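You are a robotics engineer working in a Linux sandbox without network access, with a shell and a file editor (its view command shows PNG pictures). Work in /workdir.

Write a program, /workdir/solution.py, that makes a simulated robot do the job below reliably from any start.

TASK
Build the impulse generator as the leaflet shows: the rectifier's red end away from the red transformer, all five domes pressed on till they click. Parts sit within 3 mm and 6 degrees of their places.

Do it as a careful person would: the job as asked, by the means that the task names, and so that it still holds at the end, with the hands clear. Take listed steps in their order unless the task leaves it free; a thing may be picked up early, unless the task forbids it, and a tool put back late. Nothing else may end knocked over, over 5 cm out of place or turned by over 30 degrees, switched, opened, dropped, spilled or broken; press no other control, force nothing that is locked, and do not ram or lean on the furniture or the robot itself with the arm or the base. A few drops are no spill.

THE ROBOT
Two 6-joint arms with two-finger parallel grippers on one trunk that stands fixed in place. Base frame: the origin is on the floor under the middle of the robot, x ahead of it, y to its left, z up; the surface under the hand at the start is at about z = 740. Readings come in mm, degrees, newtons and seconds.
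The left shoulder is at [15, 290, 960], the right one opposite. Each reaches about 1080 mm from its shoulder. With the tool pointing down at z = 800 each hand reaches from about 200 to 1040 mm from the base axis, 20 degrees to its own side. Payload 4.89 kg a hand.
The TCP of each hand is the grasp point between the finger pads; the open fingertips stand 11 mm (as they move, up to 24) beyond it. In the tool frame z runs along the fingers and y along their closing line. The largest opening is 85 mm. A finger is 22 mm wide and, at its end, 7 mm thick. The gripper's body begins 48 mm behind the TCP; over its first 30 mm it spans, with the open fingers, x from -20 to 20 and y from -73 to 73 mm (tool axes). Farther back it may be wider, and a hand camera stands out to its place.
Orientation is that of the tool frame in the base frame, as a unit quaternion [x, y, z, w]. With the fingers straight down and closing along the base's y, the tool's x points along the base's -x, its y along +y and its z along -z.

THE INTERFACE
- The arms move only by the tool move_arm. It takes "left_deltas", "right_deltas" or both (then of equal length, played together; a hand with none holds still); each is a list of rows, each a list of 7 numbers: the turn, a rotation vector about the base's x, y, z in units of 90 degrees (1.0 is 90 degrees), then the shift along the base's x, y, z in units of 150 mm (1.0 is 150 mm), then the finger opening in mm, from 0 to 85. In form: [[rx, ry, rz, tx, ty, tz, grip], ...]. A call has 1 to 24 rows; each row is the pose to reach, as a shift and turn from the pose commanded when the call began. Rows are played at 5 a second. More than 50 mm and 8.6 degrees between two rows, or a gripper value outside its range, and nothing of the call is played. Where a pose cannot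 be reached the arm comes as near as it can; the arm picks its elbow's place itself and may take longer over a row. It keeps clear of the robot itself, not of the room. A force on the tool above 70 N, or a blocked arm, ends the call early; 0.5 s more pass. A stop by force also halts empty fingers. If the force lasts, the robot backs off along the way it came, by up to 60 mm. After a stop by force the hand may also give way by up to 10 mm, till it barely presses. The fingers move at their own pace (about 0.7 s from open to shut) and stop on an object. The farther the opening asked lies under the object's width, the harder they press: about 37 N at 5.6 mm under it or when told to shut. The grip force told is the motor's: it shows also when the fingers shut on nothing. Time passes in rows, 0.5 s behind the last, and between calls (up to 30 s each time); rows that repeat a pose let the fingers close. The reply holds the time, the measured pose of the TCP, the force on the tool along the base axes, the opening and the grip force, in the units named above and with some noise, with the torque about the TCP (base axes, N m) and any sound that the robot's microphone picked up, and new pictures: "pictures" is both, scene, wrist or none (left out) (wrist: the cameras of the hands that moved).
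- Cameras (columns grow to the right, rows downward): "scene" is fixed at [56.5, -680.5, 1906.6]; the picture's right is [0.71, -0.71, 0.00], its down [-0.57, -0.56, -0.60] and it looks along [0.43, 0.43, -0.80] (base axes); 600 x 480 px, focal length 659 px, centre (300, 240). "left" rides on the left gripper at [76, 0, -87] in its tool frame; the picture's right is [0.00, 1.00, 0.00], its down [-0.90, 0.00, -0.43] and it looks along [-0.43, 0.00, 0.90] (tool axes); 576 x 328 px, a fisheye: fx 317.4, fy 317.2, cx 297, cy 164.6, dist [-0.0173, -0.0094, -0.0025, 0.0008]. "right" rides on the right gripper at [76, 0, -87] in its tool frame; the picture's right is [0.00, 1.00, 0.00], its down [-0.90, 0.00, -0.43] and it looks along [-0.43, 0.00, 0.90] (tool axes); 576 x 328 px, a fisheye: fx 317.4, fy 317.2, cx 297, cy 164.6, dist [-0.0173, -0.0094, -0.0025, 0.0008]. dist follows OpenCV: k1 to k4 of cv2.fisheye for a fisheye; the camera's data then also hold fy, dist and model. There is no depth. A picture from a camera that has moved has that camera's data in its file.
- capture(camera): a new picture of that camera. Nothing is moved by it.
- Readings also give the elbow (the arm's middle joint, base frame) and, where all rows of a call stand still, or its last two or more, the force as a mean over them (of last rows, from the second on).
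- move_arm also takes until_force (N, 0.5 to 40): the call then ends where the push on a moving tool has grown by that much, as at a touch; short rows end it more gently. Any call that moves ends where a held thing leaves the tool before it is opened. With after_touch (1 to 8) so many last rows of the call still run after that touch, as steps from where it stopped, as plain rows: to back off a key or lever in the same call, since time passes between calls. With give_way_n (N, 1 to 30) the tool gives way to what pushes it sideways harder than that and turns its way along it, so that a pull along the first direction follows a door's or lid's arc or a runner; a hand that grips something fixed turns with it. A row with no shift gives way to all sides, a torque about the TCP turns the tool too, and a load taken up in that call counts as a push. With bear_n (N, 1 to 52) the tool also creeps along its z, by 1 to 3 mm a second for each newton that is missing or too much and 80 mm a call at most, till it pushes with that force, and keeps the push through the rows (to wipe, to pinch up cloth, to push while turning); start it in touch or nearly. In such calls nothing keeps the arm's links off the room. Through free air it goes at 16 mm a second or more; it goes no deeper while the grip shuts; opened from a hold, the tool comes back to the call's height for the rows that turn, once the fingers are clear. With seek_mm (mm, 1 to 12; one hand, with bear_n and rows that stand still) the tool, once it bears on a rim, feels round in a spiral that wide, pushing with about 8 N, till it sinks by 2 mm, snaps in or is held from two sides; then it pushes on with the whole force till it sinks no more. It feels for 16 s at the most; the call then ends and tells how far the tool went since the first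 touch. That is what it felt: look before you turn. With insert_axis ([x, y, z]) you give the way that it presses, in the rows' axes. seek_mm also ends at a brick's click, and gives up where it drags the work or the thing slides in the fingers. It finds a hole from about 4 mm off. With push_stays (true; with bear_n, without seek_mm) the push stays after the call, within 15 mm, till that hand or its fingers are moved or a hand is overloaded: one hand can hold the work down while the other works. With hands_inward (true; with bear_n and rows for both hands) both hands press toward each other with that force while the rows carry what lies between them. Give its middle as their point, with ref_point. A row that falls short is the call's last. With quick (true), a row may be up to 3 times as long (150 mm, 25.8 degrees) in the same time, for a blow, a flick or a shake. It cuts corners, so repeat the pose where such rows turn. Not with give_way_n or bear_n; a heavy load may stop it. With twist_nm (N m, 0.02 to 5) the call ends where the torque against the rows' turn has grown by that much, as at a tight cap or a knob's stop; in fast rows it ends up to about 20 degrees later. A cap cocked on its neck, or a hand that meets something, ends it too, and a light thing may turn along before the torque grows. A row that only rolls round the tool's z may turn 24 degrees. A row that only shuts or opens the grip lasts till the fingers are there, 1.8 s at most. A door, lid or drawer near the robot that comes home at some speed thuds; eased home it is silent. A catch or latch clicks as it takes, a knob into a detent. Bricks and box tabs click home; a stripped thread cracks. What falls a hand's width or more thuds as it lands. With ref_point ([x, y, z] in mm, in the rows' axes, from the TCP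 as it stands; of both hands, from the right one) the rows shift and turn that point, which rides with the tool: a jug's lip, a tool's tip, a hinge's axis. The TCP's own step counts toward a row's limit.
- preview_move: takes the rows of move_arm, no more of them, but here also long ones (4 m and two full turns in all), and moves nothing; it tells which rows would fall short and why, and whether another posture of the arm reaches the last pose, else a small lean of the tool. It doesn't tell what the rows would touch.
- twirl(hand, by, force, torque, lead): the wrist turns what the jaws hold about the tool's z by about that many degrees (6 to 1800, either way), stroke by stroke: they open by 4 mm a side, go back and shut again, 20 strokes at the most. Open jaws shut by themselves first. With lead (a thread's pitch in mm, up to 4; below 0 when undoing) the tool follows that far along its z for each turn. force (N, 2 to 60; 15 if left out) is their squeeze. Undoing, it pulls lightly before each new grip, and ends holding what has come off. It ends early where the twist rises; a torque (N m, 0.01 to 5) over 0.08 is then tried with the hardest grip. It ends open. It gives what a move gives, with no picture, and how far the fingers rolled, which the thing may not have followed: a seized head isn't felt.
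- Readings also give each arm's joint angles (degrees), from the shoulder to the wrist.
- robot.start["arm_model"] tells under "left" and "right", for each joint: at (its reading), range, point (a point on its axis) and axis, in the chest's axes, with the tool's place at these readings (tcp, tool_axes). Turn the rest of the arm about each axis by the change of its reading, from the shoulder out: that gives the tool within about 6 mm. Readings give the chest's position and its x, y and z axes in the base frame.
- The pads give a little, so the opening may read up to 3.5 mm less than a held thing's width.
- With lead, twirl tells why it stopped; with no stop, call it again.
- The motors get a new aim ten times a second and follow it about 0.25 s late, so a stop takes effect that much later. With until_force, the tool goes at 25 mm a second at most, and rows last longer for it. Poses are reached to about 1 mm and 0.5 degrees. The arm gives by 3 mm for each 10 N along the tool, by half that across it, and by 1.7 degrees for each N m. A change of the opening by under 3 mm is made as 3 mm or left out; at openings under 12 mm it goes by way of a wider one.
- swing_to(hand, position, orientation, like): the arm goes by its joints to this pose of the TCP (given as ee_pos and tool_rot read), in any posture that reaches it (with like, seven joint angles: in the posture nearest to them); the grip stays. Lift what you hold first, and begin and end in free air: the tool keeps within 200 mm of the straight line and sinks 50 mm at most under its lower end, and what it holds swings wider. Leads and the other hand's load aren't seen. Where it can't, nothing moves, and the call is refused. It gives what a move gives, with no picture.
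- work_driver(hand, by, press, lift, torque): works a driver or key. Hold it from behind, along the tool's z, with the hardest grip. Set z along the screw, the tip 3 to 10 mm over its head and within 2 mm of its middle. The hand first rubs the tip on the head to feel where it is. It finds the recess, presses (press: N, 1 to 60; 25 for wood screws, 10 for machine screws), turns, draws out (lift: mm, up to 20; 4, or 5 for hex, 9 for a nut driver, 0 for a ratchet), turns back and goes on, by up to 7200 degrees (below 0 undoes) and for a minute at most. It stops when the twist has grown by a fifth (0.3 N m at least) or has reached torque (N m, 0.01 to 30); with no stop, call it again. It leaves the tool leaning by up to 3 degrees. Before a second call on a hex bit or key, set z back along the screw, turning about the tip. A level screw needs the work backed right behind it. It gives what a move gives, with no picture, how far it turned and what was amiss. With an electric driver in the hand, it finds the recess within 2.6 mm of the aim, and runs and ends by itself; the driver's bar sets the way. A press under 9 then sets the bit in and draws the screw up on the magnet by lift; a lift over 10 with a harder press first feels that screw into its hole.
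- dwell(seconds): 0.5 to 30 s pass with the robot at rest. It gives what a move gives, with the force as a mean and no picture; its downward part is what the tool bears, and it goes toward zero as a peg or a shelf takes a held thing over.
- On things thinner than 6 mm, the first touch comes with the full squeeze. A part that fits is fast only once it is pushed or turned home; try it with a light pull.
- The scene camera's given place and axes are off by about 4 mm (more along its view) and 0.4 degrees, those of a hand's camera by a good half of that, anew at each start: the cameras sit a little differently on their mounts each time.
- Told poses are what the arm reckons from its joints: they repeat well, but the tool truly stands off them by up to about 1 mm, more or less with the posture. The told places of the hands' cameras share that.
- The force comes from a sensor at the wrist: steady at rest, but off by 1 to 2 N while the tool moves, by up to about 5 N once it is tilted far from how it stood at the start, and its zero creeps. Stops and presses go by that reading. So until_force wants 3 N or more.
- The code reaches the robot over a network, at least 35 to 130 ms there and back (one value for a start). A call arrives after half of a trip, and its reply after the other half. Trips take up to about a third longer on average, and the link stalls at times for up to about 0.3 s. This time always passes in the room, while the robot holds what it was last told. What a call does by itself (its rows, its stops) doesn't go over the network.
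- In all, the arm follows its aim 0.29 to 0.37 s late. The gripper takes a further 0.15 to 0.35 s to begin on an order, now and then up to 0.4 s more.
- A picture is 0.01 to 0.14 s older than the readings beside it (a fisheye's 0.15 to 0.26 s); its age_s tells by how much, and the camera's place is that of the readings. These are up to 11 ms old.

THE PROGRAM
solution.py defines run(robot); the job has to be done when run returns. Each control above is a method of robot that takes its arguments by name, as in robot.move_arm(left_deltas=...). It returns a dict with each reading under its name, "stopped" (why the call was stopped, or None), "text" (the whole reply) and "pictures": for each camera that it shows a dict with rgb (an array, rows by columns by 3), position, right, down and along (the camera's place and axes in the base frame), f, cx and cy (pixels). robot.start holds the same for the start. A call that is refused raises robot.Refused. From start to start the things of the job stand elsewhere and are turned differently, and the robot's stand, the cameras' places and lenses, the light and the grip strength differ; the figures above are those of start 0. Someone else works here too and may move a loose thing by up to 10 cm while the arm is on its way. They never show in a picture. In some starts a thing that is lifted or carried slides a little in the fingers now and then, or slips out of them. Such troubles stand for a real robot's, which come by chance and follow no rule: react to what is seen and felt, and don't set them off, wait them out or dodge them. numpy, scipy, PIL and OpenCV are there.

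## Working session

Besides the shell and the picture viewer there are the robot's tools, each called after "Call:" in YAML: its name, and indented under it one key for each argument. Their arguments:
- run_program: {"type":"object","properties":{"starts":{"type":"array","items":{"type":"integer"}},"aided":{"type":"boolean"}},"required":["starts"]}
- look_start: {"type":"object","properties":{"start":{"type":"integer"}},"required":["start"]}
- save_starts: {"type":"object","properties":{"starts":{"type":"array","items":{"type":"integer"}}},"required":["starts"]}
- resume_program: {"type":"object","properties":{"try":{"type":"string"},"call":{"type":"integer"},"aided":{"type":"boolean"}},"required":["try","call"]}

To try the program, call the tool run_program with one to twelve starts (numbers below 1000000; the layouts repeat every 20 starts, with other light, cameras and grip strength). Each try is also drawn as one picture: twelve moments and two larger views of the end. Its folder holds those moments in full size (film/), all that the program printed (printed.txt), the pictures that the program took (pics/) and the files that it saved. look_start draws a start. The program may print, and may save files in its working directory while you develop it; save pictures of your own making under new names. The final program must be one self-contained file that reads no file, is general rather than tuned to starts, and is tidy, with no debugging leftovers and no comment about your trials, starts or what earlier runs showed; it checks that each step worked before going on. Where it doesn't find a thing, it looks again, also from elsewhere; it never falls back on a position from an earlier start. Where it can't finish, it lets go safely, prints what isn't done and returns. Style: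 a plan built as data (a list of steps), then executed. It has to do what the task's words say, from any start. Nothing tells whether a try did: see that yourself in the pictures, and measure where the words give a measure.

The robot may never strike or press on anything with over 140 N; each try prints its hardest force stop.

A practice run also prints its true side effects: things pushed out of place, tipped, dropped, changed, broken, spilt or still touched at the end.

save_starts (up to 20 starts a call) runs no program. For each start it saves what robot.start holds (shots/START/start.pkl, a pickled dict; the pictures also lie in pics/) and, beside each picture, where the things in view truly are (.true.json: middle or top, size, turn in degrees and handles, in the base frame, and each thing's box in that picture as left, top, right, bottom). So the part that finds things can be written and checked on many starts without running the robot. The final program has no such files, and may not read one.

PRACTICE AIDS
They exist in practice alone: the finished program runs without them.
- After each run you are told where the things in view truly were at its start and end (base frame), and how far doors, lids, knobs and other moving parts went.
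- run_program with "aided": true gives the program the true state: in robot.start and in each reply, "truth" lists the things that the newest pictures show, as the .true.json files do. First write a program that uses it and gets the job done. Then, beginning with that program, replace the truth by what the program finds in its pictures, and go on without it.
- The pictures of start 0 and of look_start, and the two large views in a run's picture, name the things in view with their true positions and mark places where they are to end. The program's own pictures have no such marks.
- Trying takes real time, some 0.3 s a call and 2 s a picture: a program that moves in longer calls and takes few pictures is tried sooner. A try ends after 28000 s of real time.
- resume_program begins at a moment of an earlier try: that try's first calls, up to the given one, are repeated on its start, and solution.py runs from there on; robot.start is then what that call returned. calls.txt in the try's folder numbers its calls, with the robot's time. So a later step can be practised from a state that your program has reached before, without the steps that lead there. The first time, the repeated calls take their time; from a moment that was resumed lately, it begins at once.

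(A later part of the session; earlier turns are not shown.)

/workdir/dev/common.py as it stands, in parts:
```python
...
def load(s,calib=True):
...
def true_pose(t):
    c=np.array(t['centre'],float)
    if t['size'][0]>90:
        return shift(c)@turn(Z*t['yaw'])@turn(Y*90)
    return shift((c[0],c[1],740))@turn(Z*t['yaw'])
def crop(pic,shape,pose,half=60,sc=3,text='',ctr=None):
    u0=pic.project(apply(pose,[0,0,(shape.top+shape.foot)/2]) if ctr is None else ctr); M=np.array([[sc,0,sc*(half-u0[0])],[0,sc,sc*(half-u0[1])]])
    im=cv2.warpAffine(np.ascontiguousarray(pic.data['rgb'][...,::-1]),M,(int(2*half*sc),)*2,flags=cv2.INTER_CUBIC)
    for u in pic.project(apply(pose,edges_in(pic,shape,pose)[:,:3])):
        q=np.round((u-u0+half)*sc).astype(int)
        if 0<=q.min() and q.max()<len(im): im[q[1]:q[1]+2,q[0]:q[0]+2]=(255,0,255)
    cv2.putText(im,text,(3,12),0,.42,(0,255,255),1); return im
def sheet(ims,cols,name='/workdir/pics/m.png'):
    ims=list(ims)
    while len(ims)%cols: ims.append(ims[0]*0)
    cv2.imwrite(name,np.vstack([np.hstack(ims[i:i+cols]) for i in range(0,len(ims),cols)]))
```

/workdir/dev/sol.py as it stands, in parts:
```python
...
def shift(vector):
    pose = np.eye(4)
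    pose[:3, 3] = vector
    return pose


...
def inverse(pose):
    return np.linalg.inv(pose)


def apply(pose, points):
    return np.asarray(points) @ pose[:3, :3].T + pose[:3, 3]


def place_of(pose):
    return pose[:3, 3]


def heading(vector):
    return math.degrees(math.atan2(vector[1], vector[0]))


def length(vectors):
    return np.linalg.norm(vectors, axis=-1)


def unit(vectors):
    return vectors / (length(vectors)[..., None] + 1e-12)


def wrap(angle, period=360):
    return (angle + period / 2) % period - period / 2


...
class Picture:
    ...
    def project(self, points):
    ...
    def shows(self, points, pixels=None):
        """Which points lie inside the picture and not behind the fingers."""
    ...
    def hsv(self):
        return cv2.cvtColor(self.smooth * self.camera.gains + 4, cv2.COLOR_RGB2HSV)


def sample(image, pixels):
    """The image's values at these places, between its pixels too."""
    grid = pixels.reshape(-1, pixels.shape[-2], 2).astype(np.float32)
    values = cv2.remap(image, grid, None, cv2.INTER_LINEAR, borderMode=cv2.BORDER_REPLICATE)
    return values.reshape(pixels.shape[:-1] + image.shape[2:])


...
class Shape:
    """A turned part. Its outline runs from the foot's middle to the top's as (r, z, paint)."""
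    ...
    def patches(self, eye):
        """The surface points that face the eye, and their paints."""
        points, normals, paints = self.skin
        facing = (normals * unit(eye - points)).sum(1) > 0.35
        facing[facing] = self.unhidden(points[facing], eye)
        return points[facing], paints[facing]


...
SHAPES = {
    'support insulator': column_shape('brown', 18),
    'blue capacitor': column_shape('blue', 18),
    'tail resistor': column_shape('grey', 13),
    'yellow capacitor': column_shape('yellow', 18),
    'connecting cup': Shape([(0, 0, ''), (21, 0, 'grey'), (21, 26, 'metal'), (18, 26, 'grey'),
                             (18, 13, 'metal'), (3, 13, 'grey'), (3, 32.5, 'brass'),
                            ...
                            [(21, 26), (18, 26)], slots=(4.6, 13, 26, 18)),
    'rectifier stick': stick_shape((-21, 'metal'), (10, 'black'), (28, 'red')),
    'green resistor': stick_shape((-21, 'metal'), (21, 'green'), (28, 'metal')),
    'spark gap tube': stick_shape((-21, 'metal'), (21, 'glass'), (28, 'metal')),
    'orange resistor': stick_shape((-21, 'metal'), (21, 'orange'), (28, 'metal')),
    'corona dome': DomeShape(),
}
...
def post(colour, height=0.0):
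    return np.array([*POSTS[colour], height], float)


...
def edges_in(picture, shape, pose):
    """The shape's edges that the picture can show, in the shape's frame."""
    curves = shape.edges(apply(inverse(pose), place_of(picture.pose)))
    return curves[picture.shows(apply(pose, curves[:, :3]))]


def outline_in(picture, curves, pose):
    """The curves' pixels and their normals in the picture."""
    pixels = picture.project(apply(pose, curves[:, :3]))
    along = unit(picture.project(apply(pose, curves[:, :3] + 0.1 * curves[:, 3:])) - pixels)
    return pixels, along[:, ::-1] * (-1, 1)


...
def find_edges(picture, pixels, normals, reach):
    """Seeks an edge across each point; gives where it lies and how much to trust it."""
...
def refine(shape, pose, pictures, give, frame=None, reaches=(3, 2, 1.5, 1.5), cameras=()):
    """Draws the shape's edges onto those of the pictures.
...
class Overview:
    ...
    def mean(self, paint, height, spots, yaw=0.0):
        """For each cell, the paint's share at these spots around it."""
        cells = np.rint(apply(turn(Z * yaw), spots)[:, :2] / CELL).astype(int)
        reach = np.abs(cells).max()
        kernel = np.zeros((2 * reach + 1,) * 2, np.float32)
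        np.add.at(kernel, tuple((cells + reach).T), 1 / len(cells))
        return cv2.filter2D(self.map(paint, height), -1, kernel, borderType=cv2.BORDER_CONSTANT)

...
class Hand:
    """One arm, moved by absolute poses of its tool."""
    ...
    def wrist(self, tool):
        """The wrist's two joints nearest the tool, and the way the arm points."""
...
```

View /workdir/pics/m1.png

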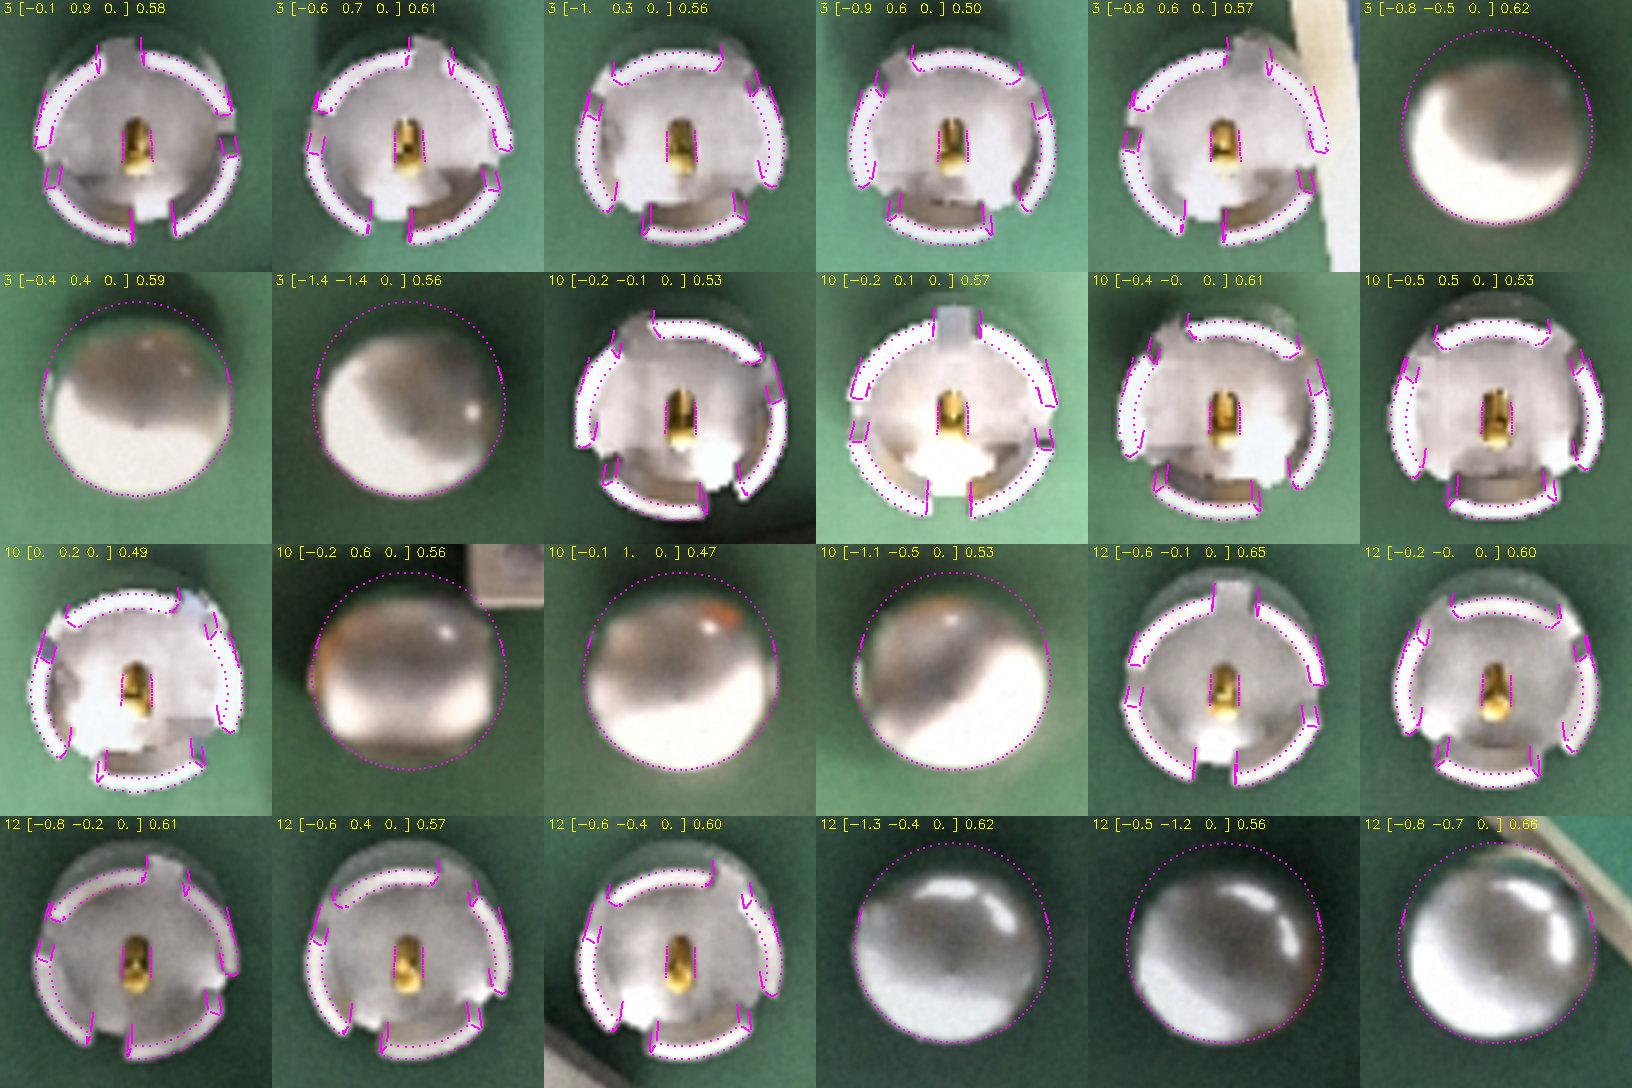

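View /workdir/pics/m.png

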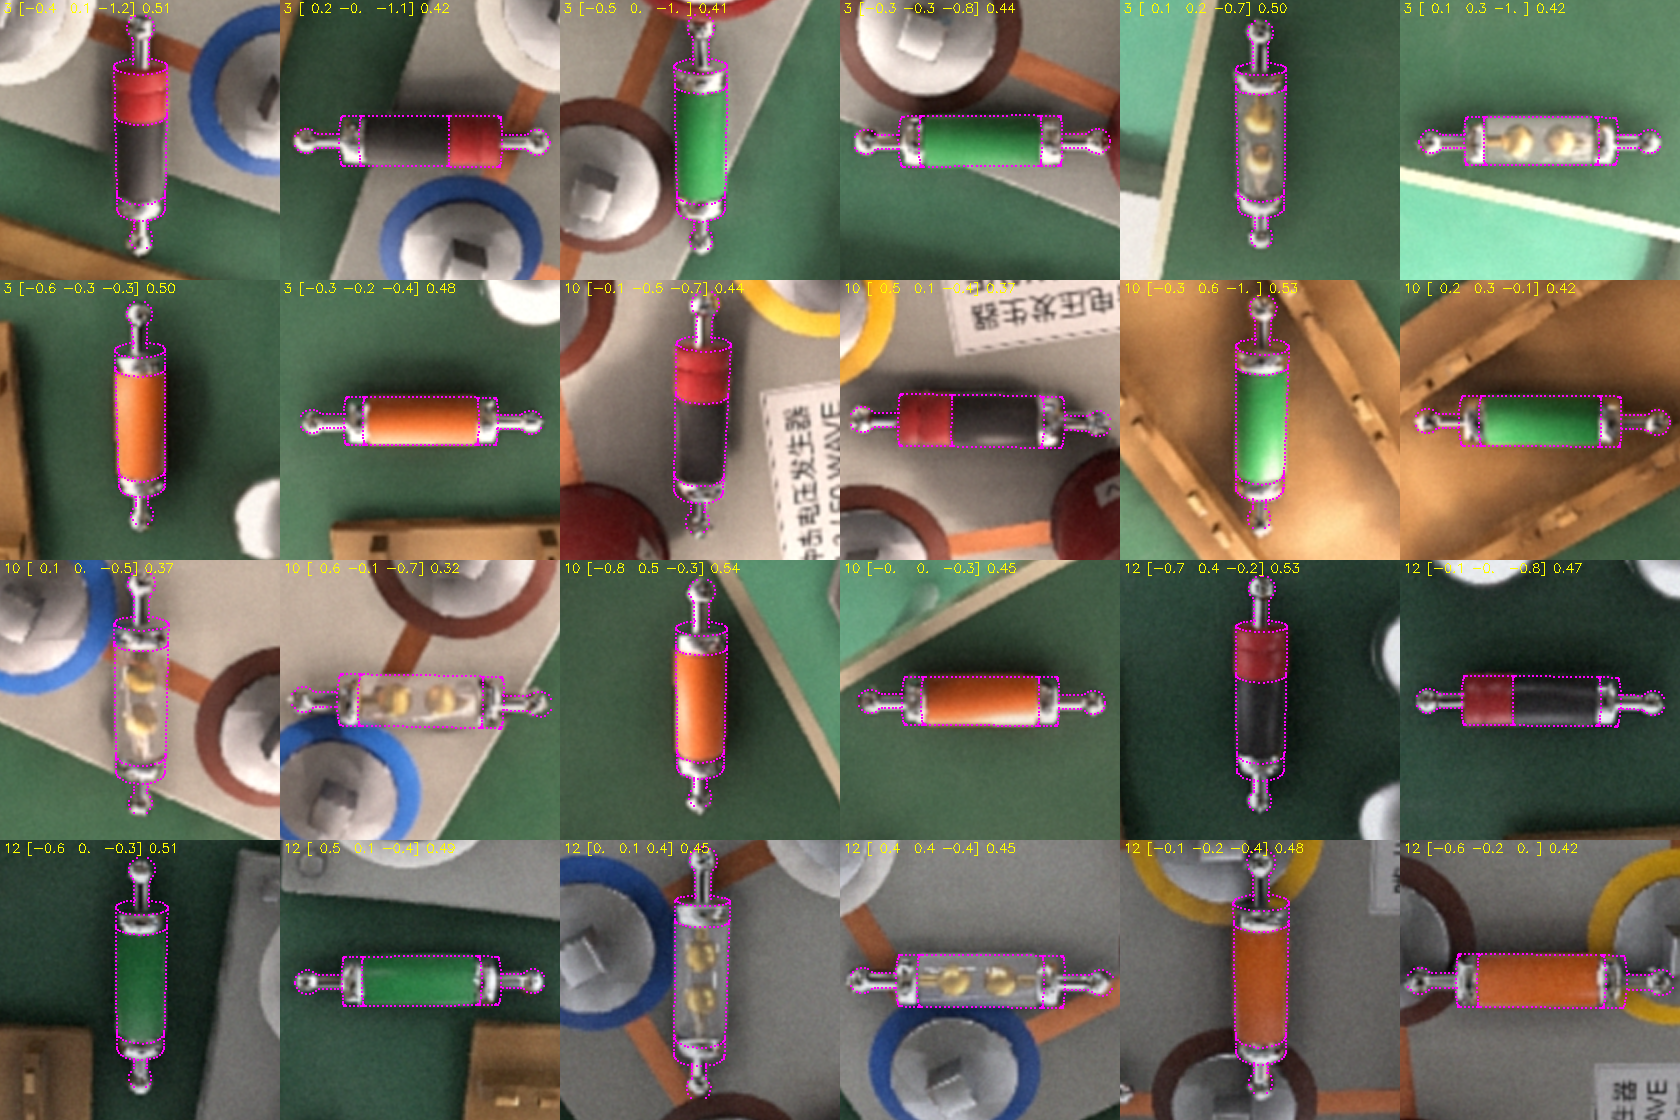

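```bash
cd /workdir && cat > dev/t_stats.py <<'E'
from common import *
from collections import defaultdict
np.set_printoptions(suppress=True,linewidth=200)
H=defaultdict(list); R=defaultdict(list); E=defaultdict(list)
for s in range(20):
    d=load(s)
    for e in d['log']:
        if e['tag']!='close': continue
        t=e['thing']; sh=SHAPES[t['name']]; p0=true_pose(t); pic=e['pic']; stick=t['size'][0]>90
        give=(1,1,0,0,0,1) if not stick else (1,1,1,10,3,0)
        p=refine(sh,p0,[pic],give,reaches=(2,1.5,1.5))
        E[t['name']].append(np.r_[e['tool'][:3,:3].T@(place_of(p)-place_of(p0)),wrap(heading(p[:3,0])-t['yaw'])])
        cur=edges_in(pic,sh,p); px,n=outline_in(pic,cur,p); f,tr=find_edges(pic,px,n,1.5)
        rad=unit(cur[:,:3]*(1,1,0)); 
        for nm,dirn in(('r',rad),('z',np.tile(Z,(len(cur),1)))):
            g=((pic.project(apply(p,cur[:,:3]+0.1*dirn))-px)*n).sum(1)/0.1
            for c,gi,m,w in zip(cur,g,((f-px)*n).sum(1),tr):
                if abs(gi)>1 and w>.5: R[(t['name'],nm,round(float(length(c[:2])),0),round(c[2]/4)*4 if abs(c[5])>.5 else round(c[2],1),abs(c[5])>.5)].append(m/gi)
        for q in [pic]+d['survey']:
            pts,pa=sh.patches(apply(inverse(p),place_of(q.pose))); w=apply(p,pts); ok=q.shows(w)
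            if ok.sum()<5 or unit(place_of(q.pose)-place_of(p))[2]<.7: continue
            px=np.rint(q.project(w[ok])).astype(int); hsv=q.hsv[px[:,1],px[:,0]]
            for k in set(pa[ok]):
                v=hsv[pa[ok]==k].copy()
                if k in('red','brown'): v[:,0]=wrap(v[:,0])
                H[t['name'],str(k),q is pic].append(v[np.random.randint(len(v),size=20)])
for k in sorted(H): print(k,np.percentile(np.vstack(H[k]),(3,15,50,85,97),axis=0).T.round(2).tolist())
for k in sorted(E): print(k,np.mean(E[k],0).round(2),np.std(E[k],0).round(2),np.abs(E[k]).max(0).round(1))
for k in sorted(R):
    if len(R[k])>150 and k[0] in('connecting cup','green resistor','rectifier stick','yellow capacitor','corona dome','support insulator','tail resistor'): print(k[0][:6],k[1],k[2],k[3],int(k[4]),len(R[k]),np.median(R[k]).round(2),end=' | ')
E
python dev/t_stats.py
```

```text
('blue capacitor', 'blue', False) [[208.96, 214.8, 217.13, 219.27, 222.11], [0.22, 0.41, 0.65, 0.73, 0.76], [76.69, 96.49, 137.51, 201.59, 254.33]]
('blue capacitor', 'grey', False) [[15.21, 178.37, 219.87, 294.03, 353.52], [0.01, 0.02, 0.04, 0.1, 0.15], [133.65, 169.22, 219.41, 261.73, 273.21]]
('blue capacitor', 'grey', True) [[23.19, 189.03, 218.68, 279.34, 346.36], [0.01, 0.02, 0.04, 0.09, 0.13], [148.77, 189.75, 249.22, 265.65, 273.18]]
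('blue capacitor', 'metal', False) [[134.34, 152.17, 205.48, 218.48, 228.2], [0.04, 0.09, 0.17, 0.32, 0.49], [72.99, 95.74, 145.82, 214.83, 256.14]]
('blue capacitor', 'metal', True) [[181.2, 200.65, 215.99, 224.15, 241.56], [0.05, 0.08, 0.15, 0.48, 0.57], [96.6, 116.86, 154.96, 213.21, 251.95]]
('connecting cup', 'brass', False) [[26.74, 34.45, 39.29, 43.34, 52.33], [0.07, 0.19, 0.34, 0.46, 0.53], [84.27, 109.37, 151.33, 197.76, 235.86]]
('connecting cup', 'brass', True) [[38.77, 41.12, 44.05, 51.16, 74.23], [0.11, 0.25, 0.42, 0.57, 0.65], [135.95, 169.99, 218.88, 251.61, 268.16]]
('connecting cup', 'grey', False) [[7.48, 25.64, 213.39, 310.66, 352.63], [0.01, 0.02, 0.03, 0.08, 0.18], [100.68, 128.22, 167.72, 225.6, 262.65]]
('connecting cup', 'grey', True) [[10.24, 43.45, 243.8, 315.41, 354.04], [0.01, 0.02, 0.03, 0.07, 0.11], [128.64, 162.67, 209.0, 256.17, 271.37]]
('connecting cup', 'metal', False) [[13.99, 38.87, 153.15, 215.0, 332.67], [0.01, 0.03, 0.1, 0.22, 0.29], [64.44, 85.63, 123.12, 173.7, 228.25]]
('connecting cup', 'metal', True) [[7.6, 20.53, 32.6, 246.59, 343.74], [0.01, 0.03, 0.07, 0.15, 0.22], [103.34, 120.2, 148.89, 178.27, 206.29]]
('corona dome', 'grey', False) [[6.09, 21.41, 175.54, 250.48, 348.0], [0.01, 0.03, 0.05, 0.11, 0.16], [101.15, 129.79, 186.17, 261.93, 275.85]]
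('corona dome', 'grey', True) [[8.09, 20.63, 203.48, 262.97, 349.8], [0.01, 0.02, 0.05, 0.09, 0.15], [103.16, 128.64, 200.28, 262.66, 277.71]]
('corona dome', 'metal', False) [[43.21, 121.46, 147.47, 162.56, 202.88], [0.03, 0.06, 0.18, 0.3, 0.34], [49.51, 65.21, 93.79, 159.57, 231.32]]
('corona dome', 'metal', True) [[46.84, 117.29, 146.03, 153.84, 171.38], [0.05, 0.1, 0.21, 0.32, 0.35], [49.32, 64.53, 87.54, 128.26, 169.77]]
('green resistor', 'green', False) [[103.59, 133.19, 137.39, 139.67, 146.34], [0.13, 0.29, 0.48, 0.58, 0.64], [66.31, 95.17, 135.76, 183.6, 222.01]]
('green resistor', 'green', True) [[119.73, 134.44, 137.32, 139.64, 144.77], [0.18, 0.34, 0.51, 0.6, 0.64], [73.66, 97.47, 142.84, 196.37, 239.65]]
('green resistor', 'metal', False) [[11.61, 29.27, 146.34, 229.15, 341.91], [0.01, 0.02, 0.06, 0.17, 0.33], [62.05, 88.42, 131.3, 190.21, 231.21]]
('green resistor', 'metal', True) [[10.24, 23.31, 146.32, 232.72, 337.35], [0.01, 0.03, 0.06, 0.16, 0.35], [62.97, 92.25, 138.16, 211.94, 257.32]]
('orange resistor', 'metal', False) [[8.39, 24.06, 142.14, 233.19, 346.72], [0.01, 0.03, 0.07, 0.17, 0.29], [59.18, 88.14, 131.59, 188.81, 231.89]]
('orange resistor', 'metal', True) [[11.85, 27.1, 149.54, 240.92, 346.97], [0.01, 0.03, 0.06, 0.16, 0.29], [59.88, 87.71, 132.74, 214.38, 259.86]]
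('orange resistor', 'orange', False) [[14.47, 17.27, 19.82, 24.85, 36.32], [0.18, 0.37, 0.64, 0.75, 0.79], [92.25, 139.2, 196.21, 240.49, 260.27]]
('orange resistor', 'orange', True) [[15.36, 17.91, 20.25, 25.4, 54.23], [0.13, 0.37, 0.67, 0.77, 0.81], [107.72, 143.16, 209.29, 247.18, 262.51]]
('rectifier stick', 'black', False) [[3.66, 36.87, 256.46, 346.91, 358.32], [0.01, 0.03, 0.05, 0.18, 0.44], [34.85, 44.39, 63.46, 109.71, 164.27]]
('rectifier stick', 'black', True) [[8.61, 49.37, 285.15, 339.57, 355.75], [0.01, 0.03, 0.05, 0.1, 0.28], [34.33, 44.38, 62.74, 111.54, 160.8]]
('rectifier stick', 'metal', False) [[4.32, 22.41, 148.69, 302.46, 358.25], [0.01, 0.03, 0.07, 0.22, 0.43], [57.49, 80.76, 121.41, 174.88, 222.77]]
('rectifier stick', 'metal', True) [[4.8, 23.69, 148.69, 256.47, 351.54], [0.01, 0.03, 0.07, 0.19, 0.33], [64.67, 86.55, 130.67, 205.91, 251.02]]
('rectifier stick', 'red', False) [[-3.55, -2.37, -1.32, 0.78, 5.66], [0.29, 0.45, 0.59, 0.67, 0.72], [79.98, 108.18, 149.54, 205.14, 234.0]]
('rectifier stick', 'red', True) [[-3.56, -2.26, -1.52, 0.02, 2.93], [0.35, 0.48, 0.62, 0.7, 0.74], [93.08, 120.98, 169.94, 216.73, 245.76]]
('spark gap tube', 'glass', False) [[7.26, 22.82, 37.78, 150.9, 341.68], [0.01, 0.03, 0.09, 0.23, 0.35], [81.6, 102.41, 137.51, 186.45, 225.23]]
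('spark gap tube', 'glass', True) [[5.32, 22.46, 49.27, 263.02, 349.43], [0.01, 0.02, 0.06, 0.28, 0.4], [91.96, 114.94, 151.22, 201.67, 241.6]]
('spark gap tube', 'metal', False) [[7.01, 22.89, 146.0, 248.34, 349.19], [0.01, 0.03, 0.06, 0.15, 0.31], [56.29, 81.23, 124.5, 179.14, 226.87]]
('spark gap tube', 'metal', True) [[8.16, 24.32, 149.34, 237.61, 344.79], [0.01, 0.03, 0.07, 0.16, 0.33], [61.65, 90.92, 138.47, 209.37, 256.92]]
('support insulator', 'brown', False) [[-19.74, -2.53, 5.81, 10.3, 15.54], [0.06, 0.13, 0.24, 0.34, 0.42], [48.57, 59.32, 85.72, 144.12, 233.38]]
('support insulator', 'brown', True) [[-2.94, 1.79, 4.45, 9.38, 11.4], [0.16, 0.19, 0.26, 0.35, 0.39], [68.52, 71.95, 85.88, 103.53, 126.91]]
('support insulator', 'grey', False) [[7.02, 40.86, 214.41, 315.79, 354.55], [0.01, 0.02, 0.04, 0.09, 0.14], [134.51, 161.63, 213.53, 263.36, 275.12]]
('support insulator', 'grey', True) [[18.88, 156.99, 223.02, 314.74, 353.25], [0.01, 0.01, 0.03, 0.08, 0.11], [143.95, 179.37, 236.85, 263.53, 276.09]]
('support insulator', 'metal', False) [[4.23, 18.43, 146.75, 259.37, 353.88], [0.01, 0.03, 0.07, 0.18, 0.28], [58.06, 77.83, 116.68, 186.74, 251.36]]
('support insulator', 'metal', True) [[2.25, 7.78, 23.0, 346.72, 356.74], [0.02, 0.04, 0.1, 0.21, 0.3], [62.03, 84.41, 121.67, 177.19, 220.66]]
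('tail resistor', 'grey', False) [[7.12, 27.08, 180.85, 287.55, 352.3], [0.01, 0.02, 0.03, 0.07, 0.11], [105.75, 150.19, 202.57, 260.24, 274.87]]
('tail resistor', 'grey', True) [[15.9, 33.59, 224.77, 316.98, 355.19], [0.01, 0.02, 0.04, 0.1, 0.13], [153.37, 185.58, 256.97, 270.87, 275.96]]
('tail resistor', 'metal', False) [[16.14, 59.22, 159.73, 234.51, 343.44], [0.01, 0.02, 0.05, 0.14, 0.27], [73.21, 102.49, 168.44, 247.98, 270.83]]
('tail resistor', 'metal', True) [[7.31, 35.51, 222.88, 324.38, 355.41], [0.01, 0.02, 0.03, 0.09, 0.14], [126.2, 146.45, 197.38, 259.13, 272.83]]
('yellow capacitor', 'grey', False) [[9.79, 35.99, 212.71, 306.33, 351.2], [0.01, 0.02, 0.04, 0.08, 0.14], [135.79, 163.23, 210.13, 258.89, 272.84]]
('yellow capacitor', 'grey', True) [[3.61, 36.95, 215.91, 315.15, 355.07], [0.01, 0.02, 0.03, 0.08, 0.14], [147.48, 188.85, 249.53, 267.99, 277.16]]
('yellow capacitor', 'metal', False) [[24.83, 38.76, 50.47, 151.74, 213.97], [0.03, 0.07, 0.18, 0.38, 0.6], [65.75, 93.67, 150.81, 215.98, 251.85]]
('yellow capacitor', 'metal', True) [[31.88, 35.0, 40.71, 52.93, 145.11], [0.06, 0.11, 0.21, 0.61, 0.68], [116.4, 138.41, 179.51, 229.46, 253.66]]
('yellow capacitor', 'yellow', False) [[35.27, 39.16, 42.45, 46.28, 67.46], [0.23, 0.49, 0.78, 0.9, 0.95], [88.08, 128.32, 181.63, 244.11, 258.92]]
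blue capacitor [ 0.02  0.23  0.   -0.11] [0.46 0.43 0.   0.33] [0.8 1.  0.  1.2]
connecting cup [0.14 0.28 0.   0.01] [0.48 0.38 0.   0.58] [1.3 1.2 0.  2.1]
corona dome [ 0.43 -0.02 -0.    0.  ] [0.7  0.54 0.02 0.  ] [1.9 1.2 0.1 0. ]
green resistor [ 0.1  -0.02  0.33 14.14] [  0.48   0.39   0.4  119.42] [  1.5   0.9   1.2 180. ]
orange resistor [ 0.05 -0.03  0.26 -4.71] [  0.37   0.45   0.3  127.01] [  1.    1.    1.1 180. ]
rectifier stick [-0.08 -0.06  0.46 -4.51] [  0.43   0.45   0.43 102.3 ] [  1.2   1.2   1.8 180. ]
spark gap tube [ -0.02  -0.03   0.49 -26.92] [  0.33   0.39   0.46 124.18] [  0.7   0.8   1.6 180. ]
support insulator [ 0.19 -0.01  0.   -0.14] [0.37 0.49 0.   0.29] [1.  1.1 0.  0.8]
tail resistor [ 0.09  0.32 -0.   -0.15] [0.52 0.47 0.   0.29] [1.3 1.2 0.  0.7]
yellow capacitor [ 0.09  0.28  0.   -0.16] [0.43 0.34 0.   0.32] [1.  0.9 0.  0.9]
connec r 3.0 13.7 0 189 -0.22 | connec r 3.0 15.2 0 190 -0.2 | connec r 3.0 16.7 0 189 -0.18 | connec r 3.0 18.2 0 188 -0.17 | connec r 3.0 19.7 0 191 -0.18 | connec r 3.0 21.2 0 189 -0.16 | connec r 3.0 22.7 0 189 -0.16 | connec r 3.0 24.2 0 188 -0.15 | connec r 3.0 25.7 0 189 -0.11 | connec r 3.0 27.2 0 193 -0.06 | connec r 3.0 28.7 0 193 -0.01 | connec r 3.0 30.2 0 192 0.02 | connec r 3.0 31.7 0 186 -0.01 | connec r 18.0 16 1 988 -0.53 | connec r 18.0 20 1 814 -0.25 | connec r 18.0 24 1 969 -0.1 | connec r 18.0 26.0 0 4320 -0.22 | connec r 21.0 2.3 0 178 -0.85 | connec r 21.0 3.8 0 190 -0.73 | connec r 21.0 5.4 0 192 -0.61 | connec r 21.0 6.9 0 192 -0.45 | connec r 21.0 8.4 0 193 -0.3 | connec r 21.0 9.9 0 193 -0.22 | connec r 21.0 11.5 0 192 -0.14 | connec r 21.0 13.0 0 192 -0.09 | connec r 21.0 16 1 990 0.12 | connec r 21.0 20 1 845 0.15 | connec r 21.0 24 1 1035 0.21 | connec r 21.0 26.0 0 5789 0.22 | corona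 r 20.0 13.3 0 173 -0.05 | corona r 20.0 13.4 0 278 -0.03 | corona r 20.0 13.5 0 193 -0.08 | corona r 21.0 0.0 0 719 -0.37 | green  r 3.0 -36 1 214 0.02 | green  r 3.0 -32 1 181 0.02 | green  r 3.0 32 1 187 0.02 | green  r 3.0 36 1 211 0.04 | green  r 9.0 -20 1 184 0.02 | green  r 9.0 -16 1 223 0.31 | green  r 9.0 -12 1 152 0.31 | green  r 9.0 -8 1 228 0.28 | green  r 9.0 -4 1 152 0.26 | green  r 9.0 0 1 228 0.24 | green  r 9.0 4 1 151 0.24 | green  r 9.0 8 1 224 0.21 | green  r 9.0 12 1 221 0.2 | green  r 9.0 20 1 177 -0.09 | green  r 9.0 24 1 159 -0.52 | green  z 9.0 -28.0 0 385 0.32 | green  z 9.0 -21.0 0 495 0.05 | green  z 9.0 21.0 0 520 -0.04 | green  z 9.0 28.0 0 409 -0.31 | rectif r 3.0 -36 1 219 0.02 | rectif r 3.0 -32 1 186 0.04 | rectif r 3.0 32 1 188 -0.02 | rectif r 3.0 36 1 222 0.05 | rectif r 9.0 -24 1 152 -0.48 | rectif r 9.0 -16 1 177 -0.0 | rectif r 9.0 -8 1 179 0.04 | rectif r 9.0 0 1 182 0.1 | rectif r 9.0 8 1 208 0.04 | rectif r 9.0 10.0 0 155 0.3 | rectif r 9.0 12 1 233 0.31 | rectif r 9.0 16 1 152 0.25 | rectif r 9.0 20 1 222 0.25 | rectif r 9.0 24 1 223 0.21 | rectif r 9.0 28.0 0 152 -0.12 | rectif z 9.0 -28.0 0 364 0.47 | rectif z 9.0 -21.0 0 481 0.13 | rectif z 9.0 10.0 0 573 -0.03 | rectif z 9.0 28.0 0 565 -0.34 | suppor r 5.0 84.0 0 276 -0.18 | suppor r 5.0 94.0 0 361 0.12 | suppor r 6.0 94.0 0 151 0.07 | suppor r 7.0 88 1 237 0.22 | suppor r 7.0 92 1 187 0.14 | suppor r 17.0 76.0 0 551 0.03 | suppor r 17.0 84.0 0 1205 0.12 | suppor r 20.0 0.0 0 550 -0.14 | suppor r 20.0 18.0 0 812 0.43 | tail r r 5.0 84.0 0 346 -0.06 | tail r r 5.0 94.0 0 335 0.23 | tail r r 6.0 84.0 0 151 -0.09 | tail r r 7.0 88 1 262 0.21 | tail r r 7.0 92 1 205 0.17 | tail r r 17.0 76.0 0 543 -0.0 | tail r r 17.0 84.0 0 1275 0.12 | tail r r 20.0 0.0 0 542 -0.09 | tail r r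 20.0 18.0 0 1074 0.16 | yellow r 5.0 84.0 0 326 -0.11 | yellow r 5.0 94.0 0 330 0.25 | yellow r 7.0 88 1 255 0.26 | yellow r 7.0 92 1 209 0.25 | yellow r 17.0 76.0 0 591 0.02 | yellow r 17.0 84.0 0 1268 0.11 | yellow r 20.0 0.0 0 634 -0.05 | yellow r 20.0 18.0 0 854 0.27 | 
```

```bash
cd /workdir && cat > dev/v4.py <<'E'
from common import *
d=load(10); ims=[]
pics=[e['pic'] for e in d['log'] if e['tag']=='close' and 'green' in e['thing']['name']]+[d['survey'][k] for k in(8,11)]
ctr=np.array([580,-262,740.])
for p in pics:
    g=np.stack(np.meshgrid(np.arange(-120,120,.3),np.arange(-66,66,.3),indexing='ij'),-1); P=np.dstack([g,np.zeros(g.shape[:2])+6])+ctr
    im=sample(np.ascontiguousarray(p.data['rgb'][...,::-1]),p.project(P)); 
    for k in range(0,440,33): im[:,k:k+1][::8]=255
    for k in range(0,800,33): im[k:k+1,:][:,::8]=255
    ims.append(im); print((place_of(p.pose)-ctr).round())
sheet(ims,4)
E
python dev/v4.py
```

```text
[-57.  39. 230.]
[-31. -64. 230.]
[-26. 133. 408.]
[ -26. -136.  409.]
```

View /workdir/pics/m.png

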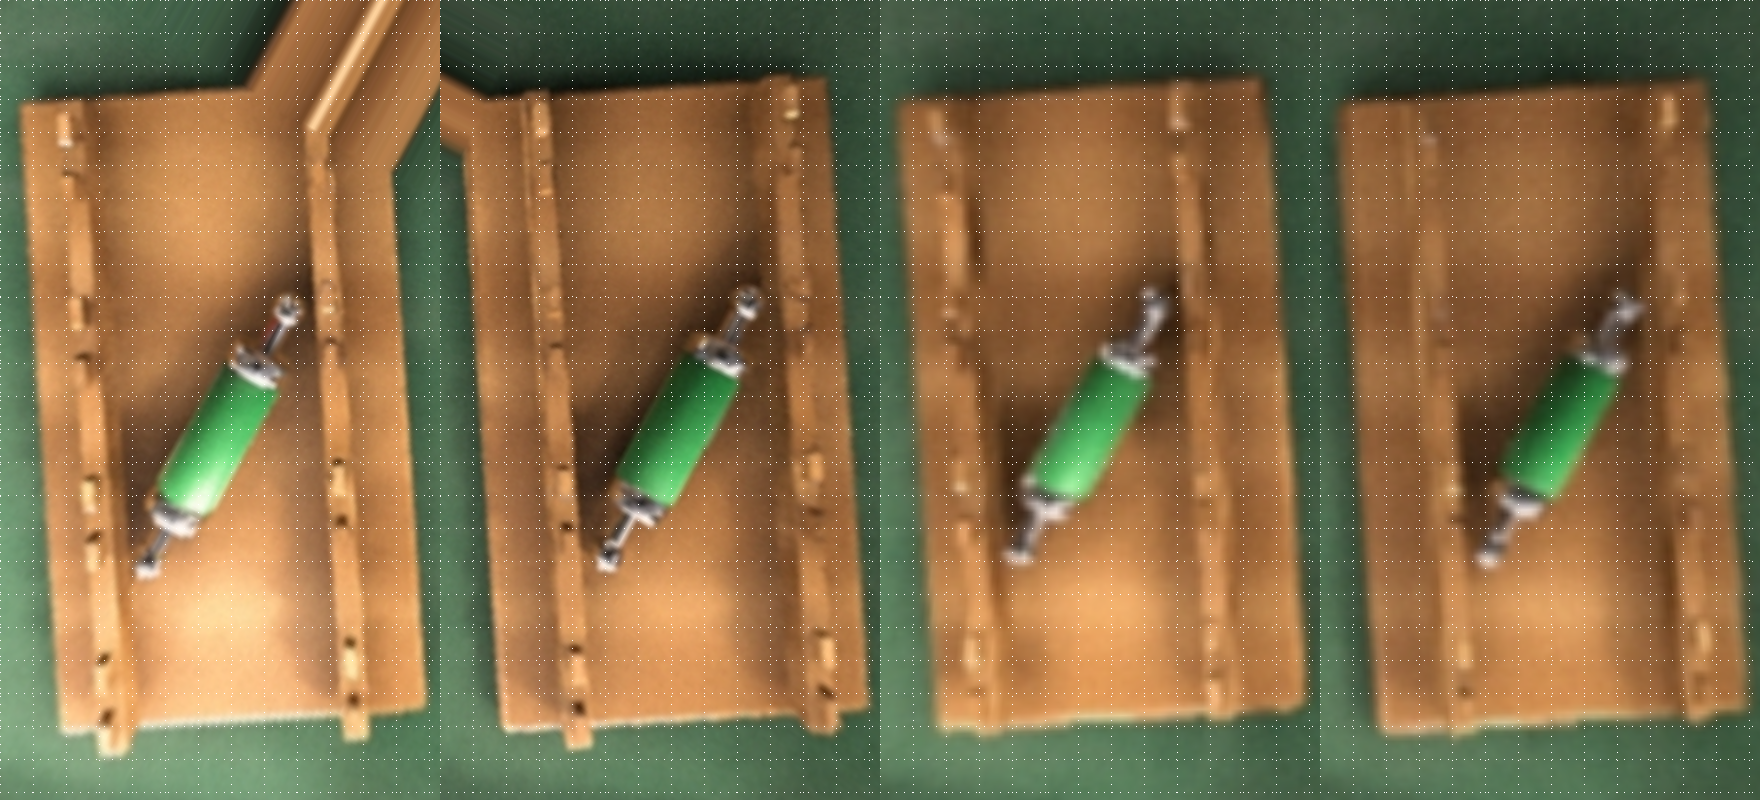

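```bash
cd /workdir && cat > dev/v5.py <<'E'
from common import *
ims=[]
for s in range(20):
    d=load(s); seen=set()
    for t in d['truth']:
        if t['size'][0]>90 and (t['centre'][2] not in(749,763) ):
            es=[e for e in d['log'] if e['tag']=='close' and e['thing']['name']==t['name']]
            print(s,t['name'],t['centre'],t['yaw'],t['tilt'],t['foot_top_z'],len(es))
            if es:
                e=es[-1]; sh=SHAPES[t['name']]; p=refine(sh,true_pose(t),[x['pic'] for x in es],(1,1,1,20,3,0),reaches=(6,4,2,1.5,1.5))
                ims.append(crop(e['pic'],sh,p,half=85,sc=1.7,text=f"{s} z{p[2,3]:.1f} tilt {np.degrees(np.arcsin(p[2,2])):.0f}"))
sheet(ims,6)
E
python dev/v5.py
```

```text
4 spark gap tube [794.0, -246.0, 766.0] -90.0 0 [756.0, 775.0] 2
5 rectifier stick [653.0, -61.0, 759.0] -163.0 20 [735.0, 783.0] 2
9 rectifier stick [715.0, -390.0, 766.0] -90.0 0 [756.0, 775.0] 2
10 green resistor [587.0, -261.0, 757.0] 151.0 18 [745.0, 768.0] 2
11 rectifier stick [771.0, -27.0, 753.0] 36.0 126 [733.0, 772.0] 2
11 spark gap tube [755.0, -84.0, 758.0] 9.0 28 [732.0, 784.0] 2
12 orange resistor [640.0, 21.0, 765.0] 179.0 3 [755.0, 775.0] 2
13 rectifier stick [466.0, -195.0, 753.0] -11.0 90 [737.0, 768.0] 2
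13 green resistor [517.0, -362.0, 753.0] 22.0 25 [734.0, 772.0] 2
13 spark gap tube [704.0, -205.0, 758.0] -175.0 27 [732.0, 784.0] 2
15 rectifier stick [572.0, -211.0, 753.0] -33.0 8 [737.0, 769.0] 2
17 rectifier stick [585.0, -79.0, 758.0] -26.0 20 [733.0, 782.0] 2
```

View /workdir/pics/m.png

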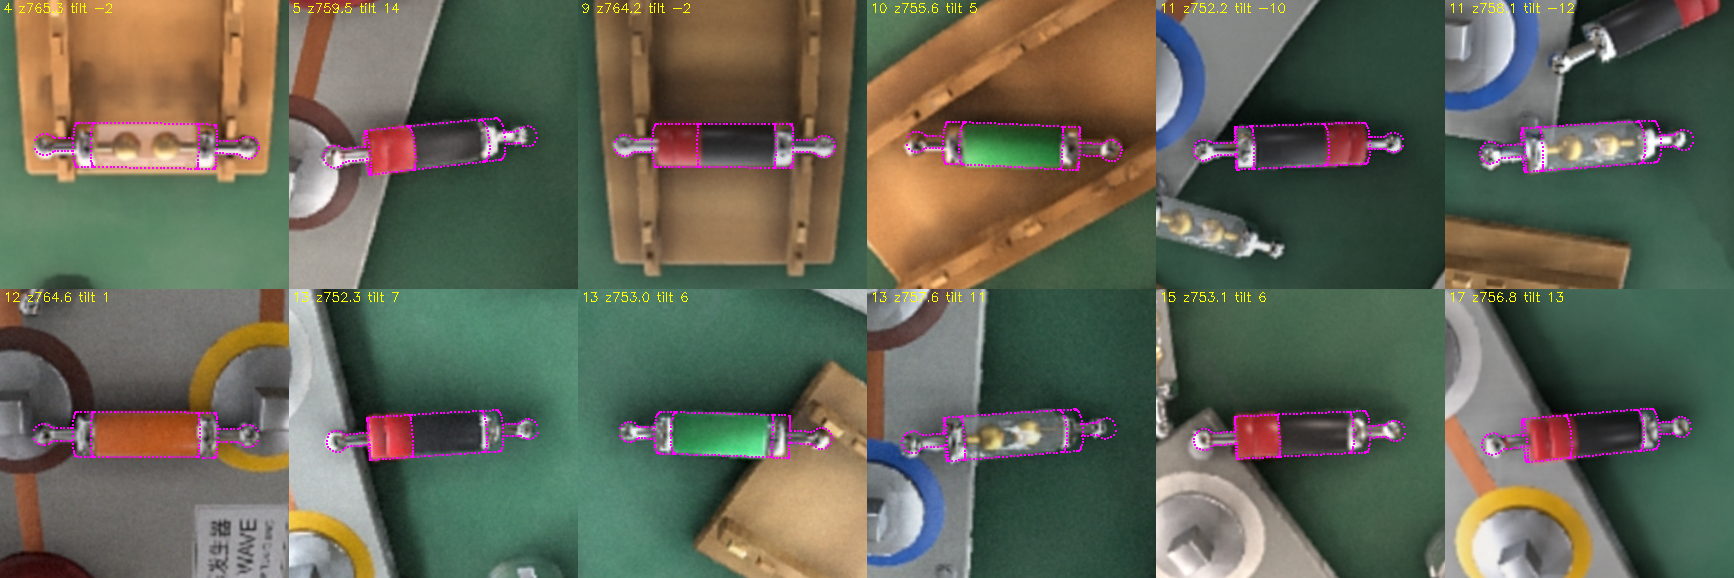

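```bash
cd /workdir && cat > dev/v6.py <<'E'
from common import *
T=Shape([(0,0,''),(32,0,'red'),(32,43,'red'),(26,43,'red'),(26,49,'red'),(14,49,'red'),(14,82,''),(17,82,''),(17,90,''),(0,90,'')],[(32,0),(32,43),(26,49),(17,82),(17,90)],square=(4.8,90,100))
S=Shape([(0,0,''),(33,0,''),(33,.3,''),(24,.3,''),(24,6,''),(0,6,'')],[(33,.3),(24,.3),(24,6)],square=(6.7,6,20.5))
c=[];k=[]
for s in (3,10,12,18):
    d=load(s); p=d['plate']@shift(post('red')); q=d['plate']@shift(post('yellow'))
    for e in d['log']:
        for lst,sh,pp in((c,T,p),(k,S,q)):
            pts=apply(pp,[[0,0,0],[0,0,sh.top],[30,0,0],[-30,0,0],[0,30,0],[0,-30,0]])
            if e['pic'].shows(pts).all():
                r=place_of(e['pic'].pose)-apply(pp,[0,0,50])
                if length(r[:2])/r[2]>.4: lst.append((length(r),crop(e['pic'],sh,pp,half=70 if sh is T else 56,sc=3 if sh is T else 3.75,text=str(s))))
c.sort(key=lambda x:x[0]); k.sort(key=lambda x:x[0]); sheet([x[1] for x in c[:8]+k[:4]],4)
class R: pass
r=R(); r.start=pickle.load(open('shots/0/start.pkl','rb'))
for side in('left','right'):
    h=Hand(r,side); print({k:v for k,v in vars(h).items() if k in('shoulder','stretch','sidestep','wrist_link','tool_link')}); print(r.start['arm_model'][side]); print(h.wrist(h.tool),r.start[side+'_elbow'])
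E
python dev/v6.py
```

```text
{'shoulder': array([ 60.1, 419.9, 960. ]), 'stretch': np.float64(817.0915826490823), 'sidestep': np.float64(-134.04503999999994), 'wrist_link': np.float64(99.93707000000005), 'tool_link': np.float64(241.96551)}
{'at': [19.08, 9.99, 0.0, 83.48, 93.45, 89.99, 19.11], 'range': [[-170.0, 170.0], [-95.0, 112.0], [0.0, 0.0], [2.0, 164.0], [-66.0, 273.0], [-170.0, 170.0], [-175.0, 175.0]], 'point': [[60.0, 420.0, 0.0], [14.9, 289.6, 0.0], [14.9, 289.6, 0.0], [127.4, 389.3, 418.6], [497.2, 261.4, 394.8], [455.7, 141.3, 394.8], [550.1, 108.6, 294.8]], 'axis': [[0.0, 0.0, -1.0], [0.3269, 0.9451, 0.0], [0.0, 0.0, 0.0], [0.3269, 0.9451, 0.0], [-0.3269, -0.9451, 0.0], [0.9451, -0.3269, -0.0003], [0.0004, 0.0001, 1.0]], 'slides': [False, False, False, False, False, False, False], 'tcp': [550.1, 108.6, 152.8], 'tool_axes': [[-1.0, -0.0004, 0.0004], [-0.0004, 1.0, -0.0001], [-0.0004, -0.0001, -1.0]]}
(array([ 550.     ,  108.7    , 1354.76551]), array([ 455.54831522,  141.35420649, 1354.76551   ]), -19.07149176069433) [127.1, 388.9, 1379.2]
{'shoulder': array([  60.1, -420.1,  960. ]), 'stretch': np.float64(816.9623680319048), 'sidestep': np.float64(133.96045999999998), 'wrist_link': np.float64(100.03261000000002), 'tool_link': np.float64(242.0665799999999)}
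{'at': [-7.57, -8.88, 0.0, 113.12, 104.22, 90.15, -7.55], 'range': [[-170.0, 170.0], [-95.0, 112.0], [0.0, 0.0], [2.0, 164.0], [-66.0, 273.0], [-170.0, 170.0], [-175.0, 175.0]], 'point': [[60.0, -420.0, 0.0], [78.2, -283.2, 0.0], [78.2, -283.2, 0.0], [-4.1, -404.4, 419.9], [372.5, -454.5, 323.5], [389.2, -328.6, 323.5], [488.3, -342.0, 223.5]], 'axis': [[0.0, 0.0, 1.0], [0.1317, 0.9913, 0.0], [0.0, 0.0, 0.0], [0.1317, 0.9913, 0.0], [-0.1317, -0.9913, 0.0], [-0.9913, 0.1317, 0.0003], [-0.0007, -0.0026, -1.0]], 'slides': [False, False, False, False, False, False, False], 'tcp': [488.2, -342.4, 81.4], 'tool_axes': [[-1.0, 0.0003, 0.0007], [0.0003, 1.0, -0.0026], [-0.0007, -0.0026, -1.0]]}
(array([ 488.3       , -341.63173755, 1283.16464348]), array([ 389.1317971 , -328.50970104, 1283.11215512]), -7.5376469618823485) [-4.0, -404.1, 1380.1]
```

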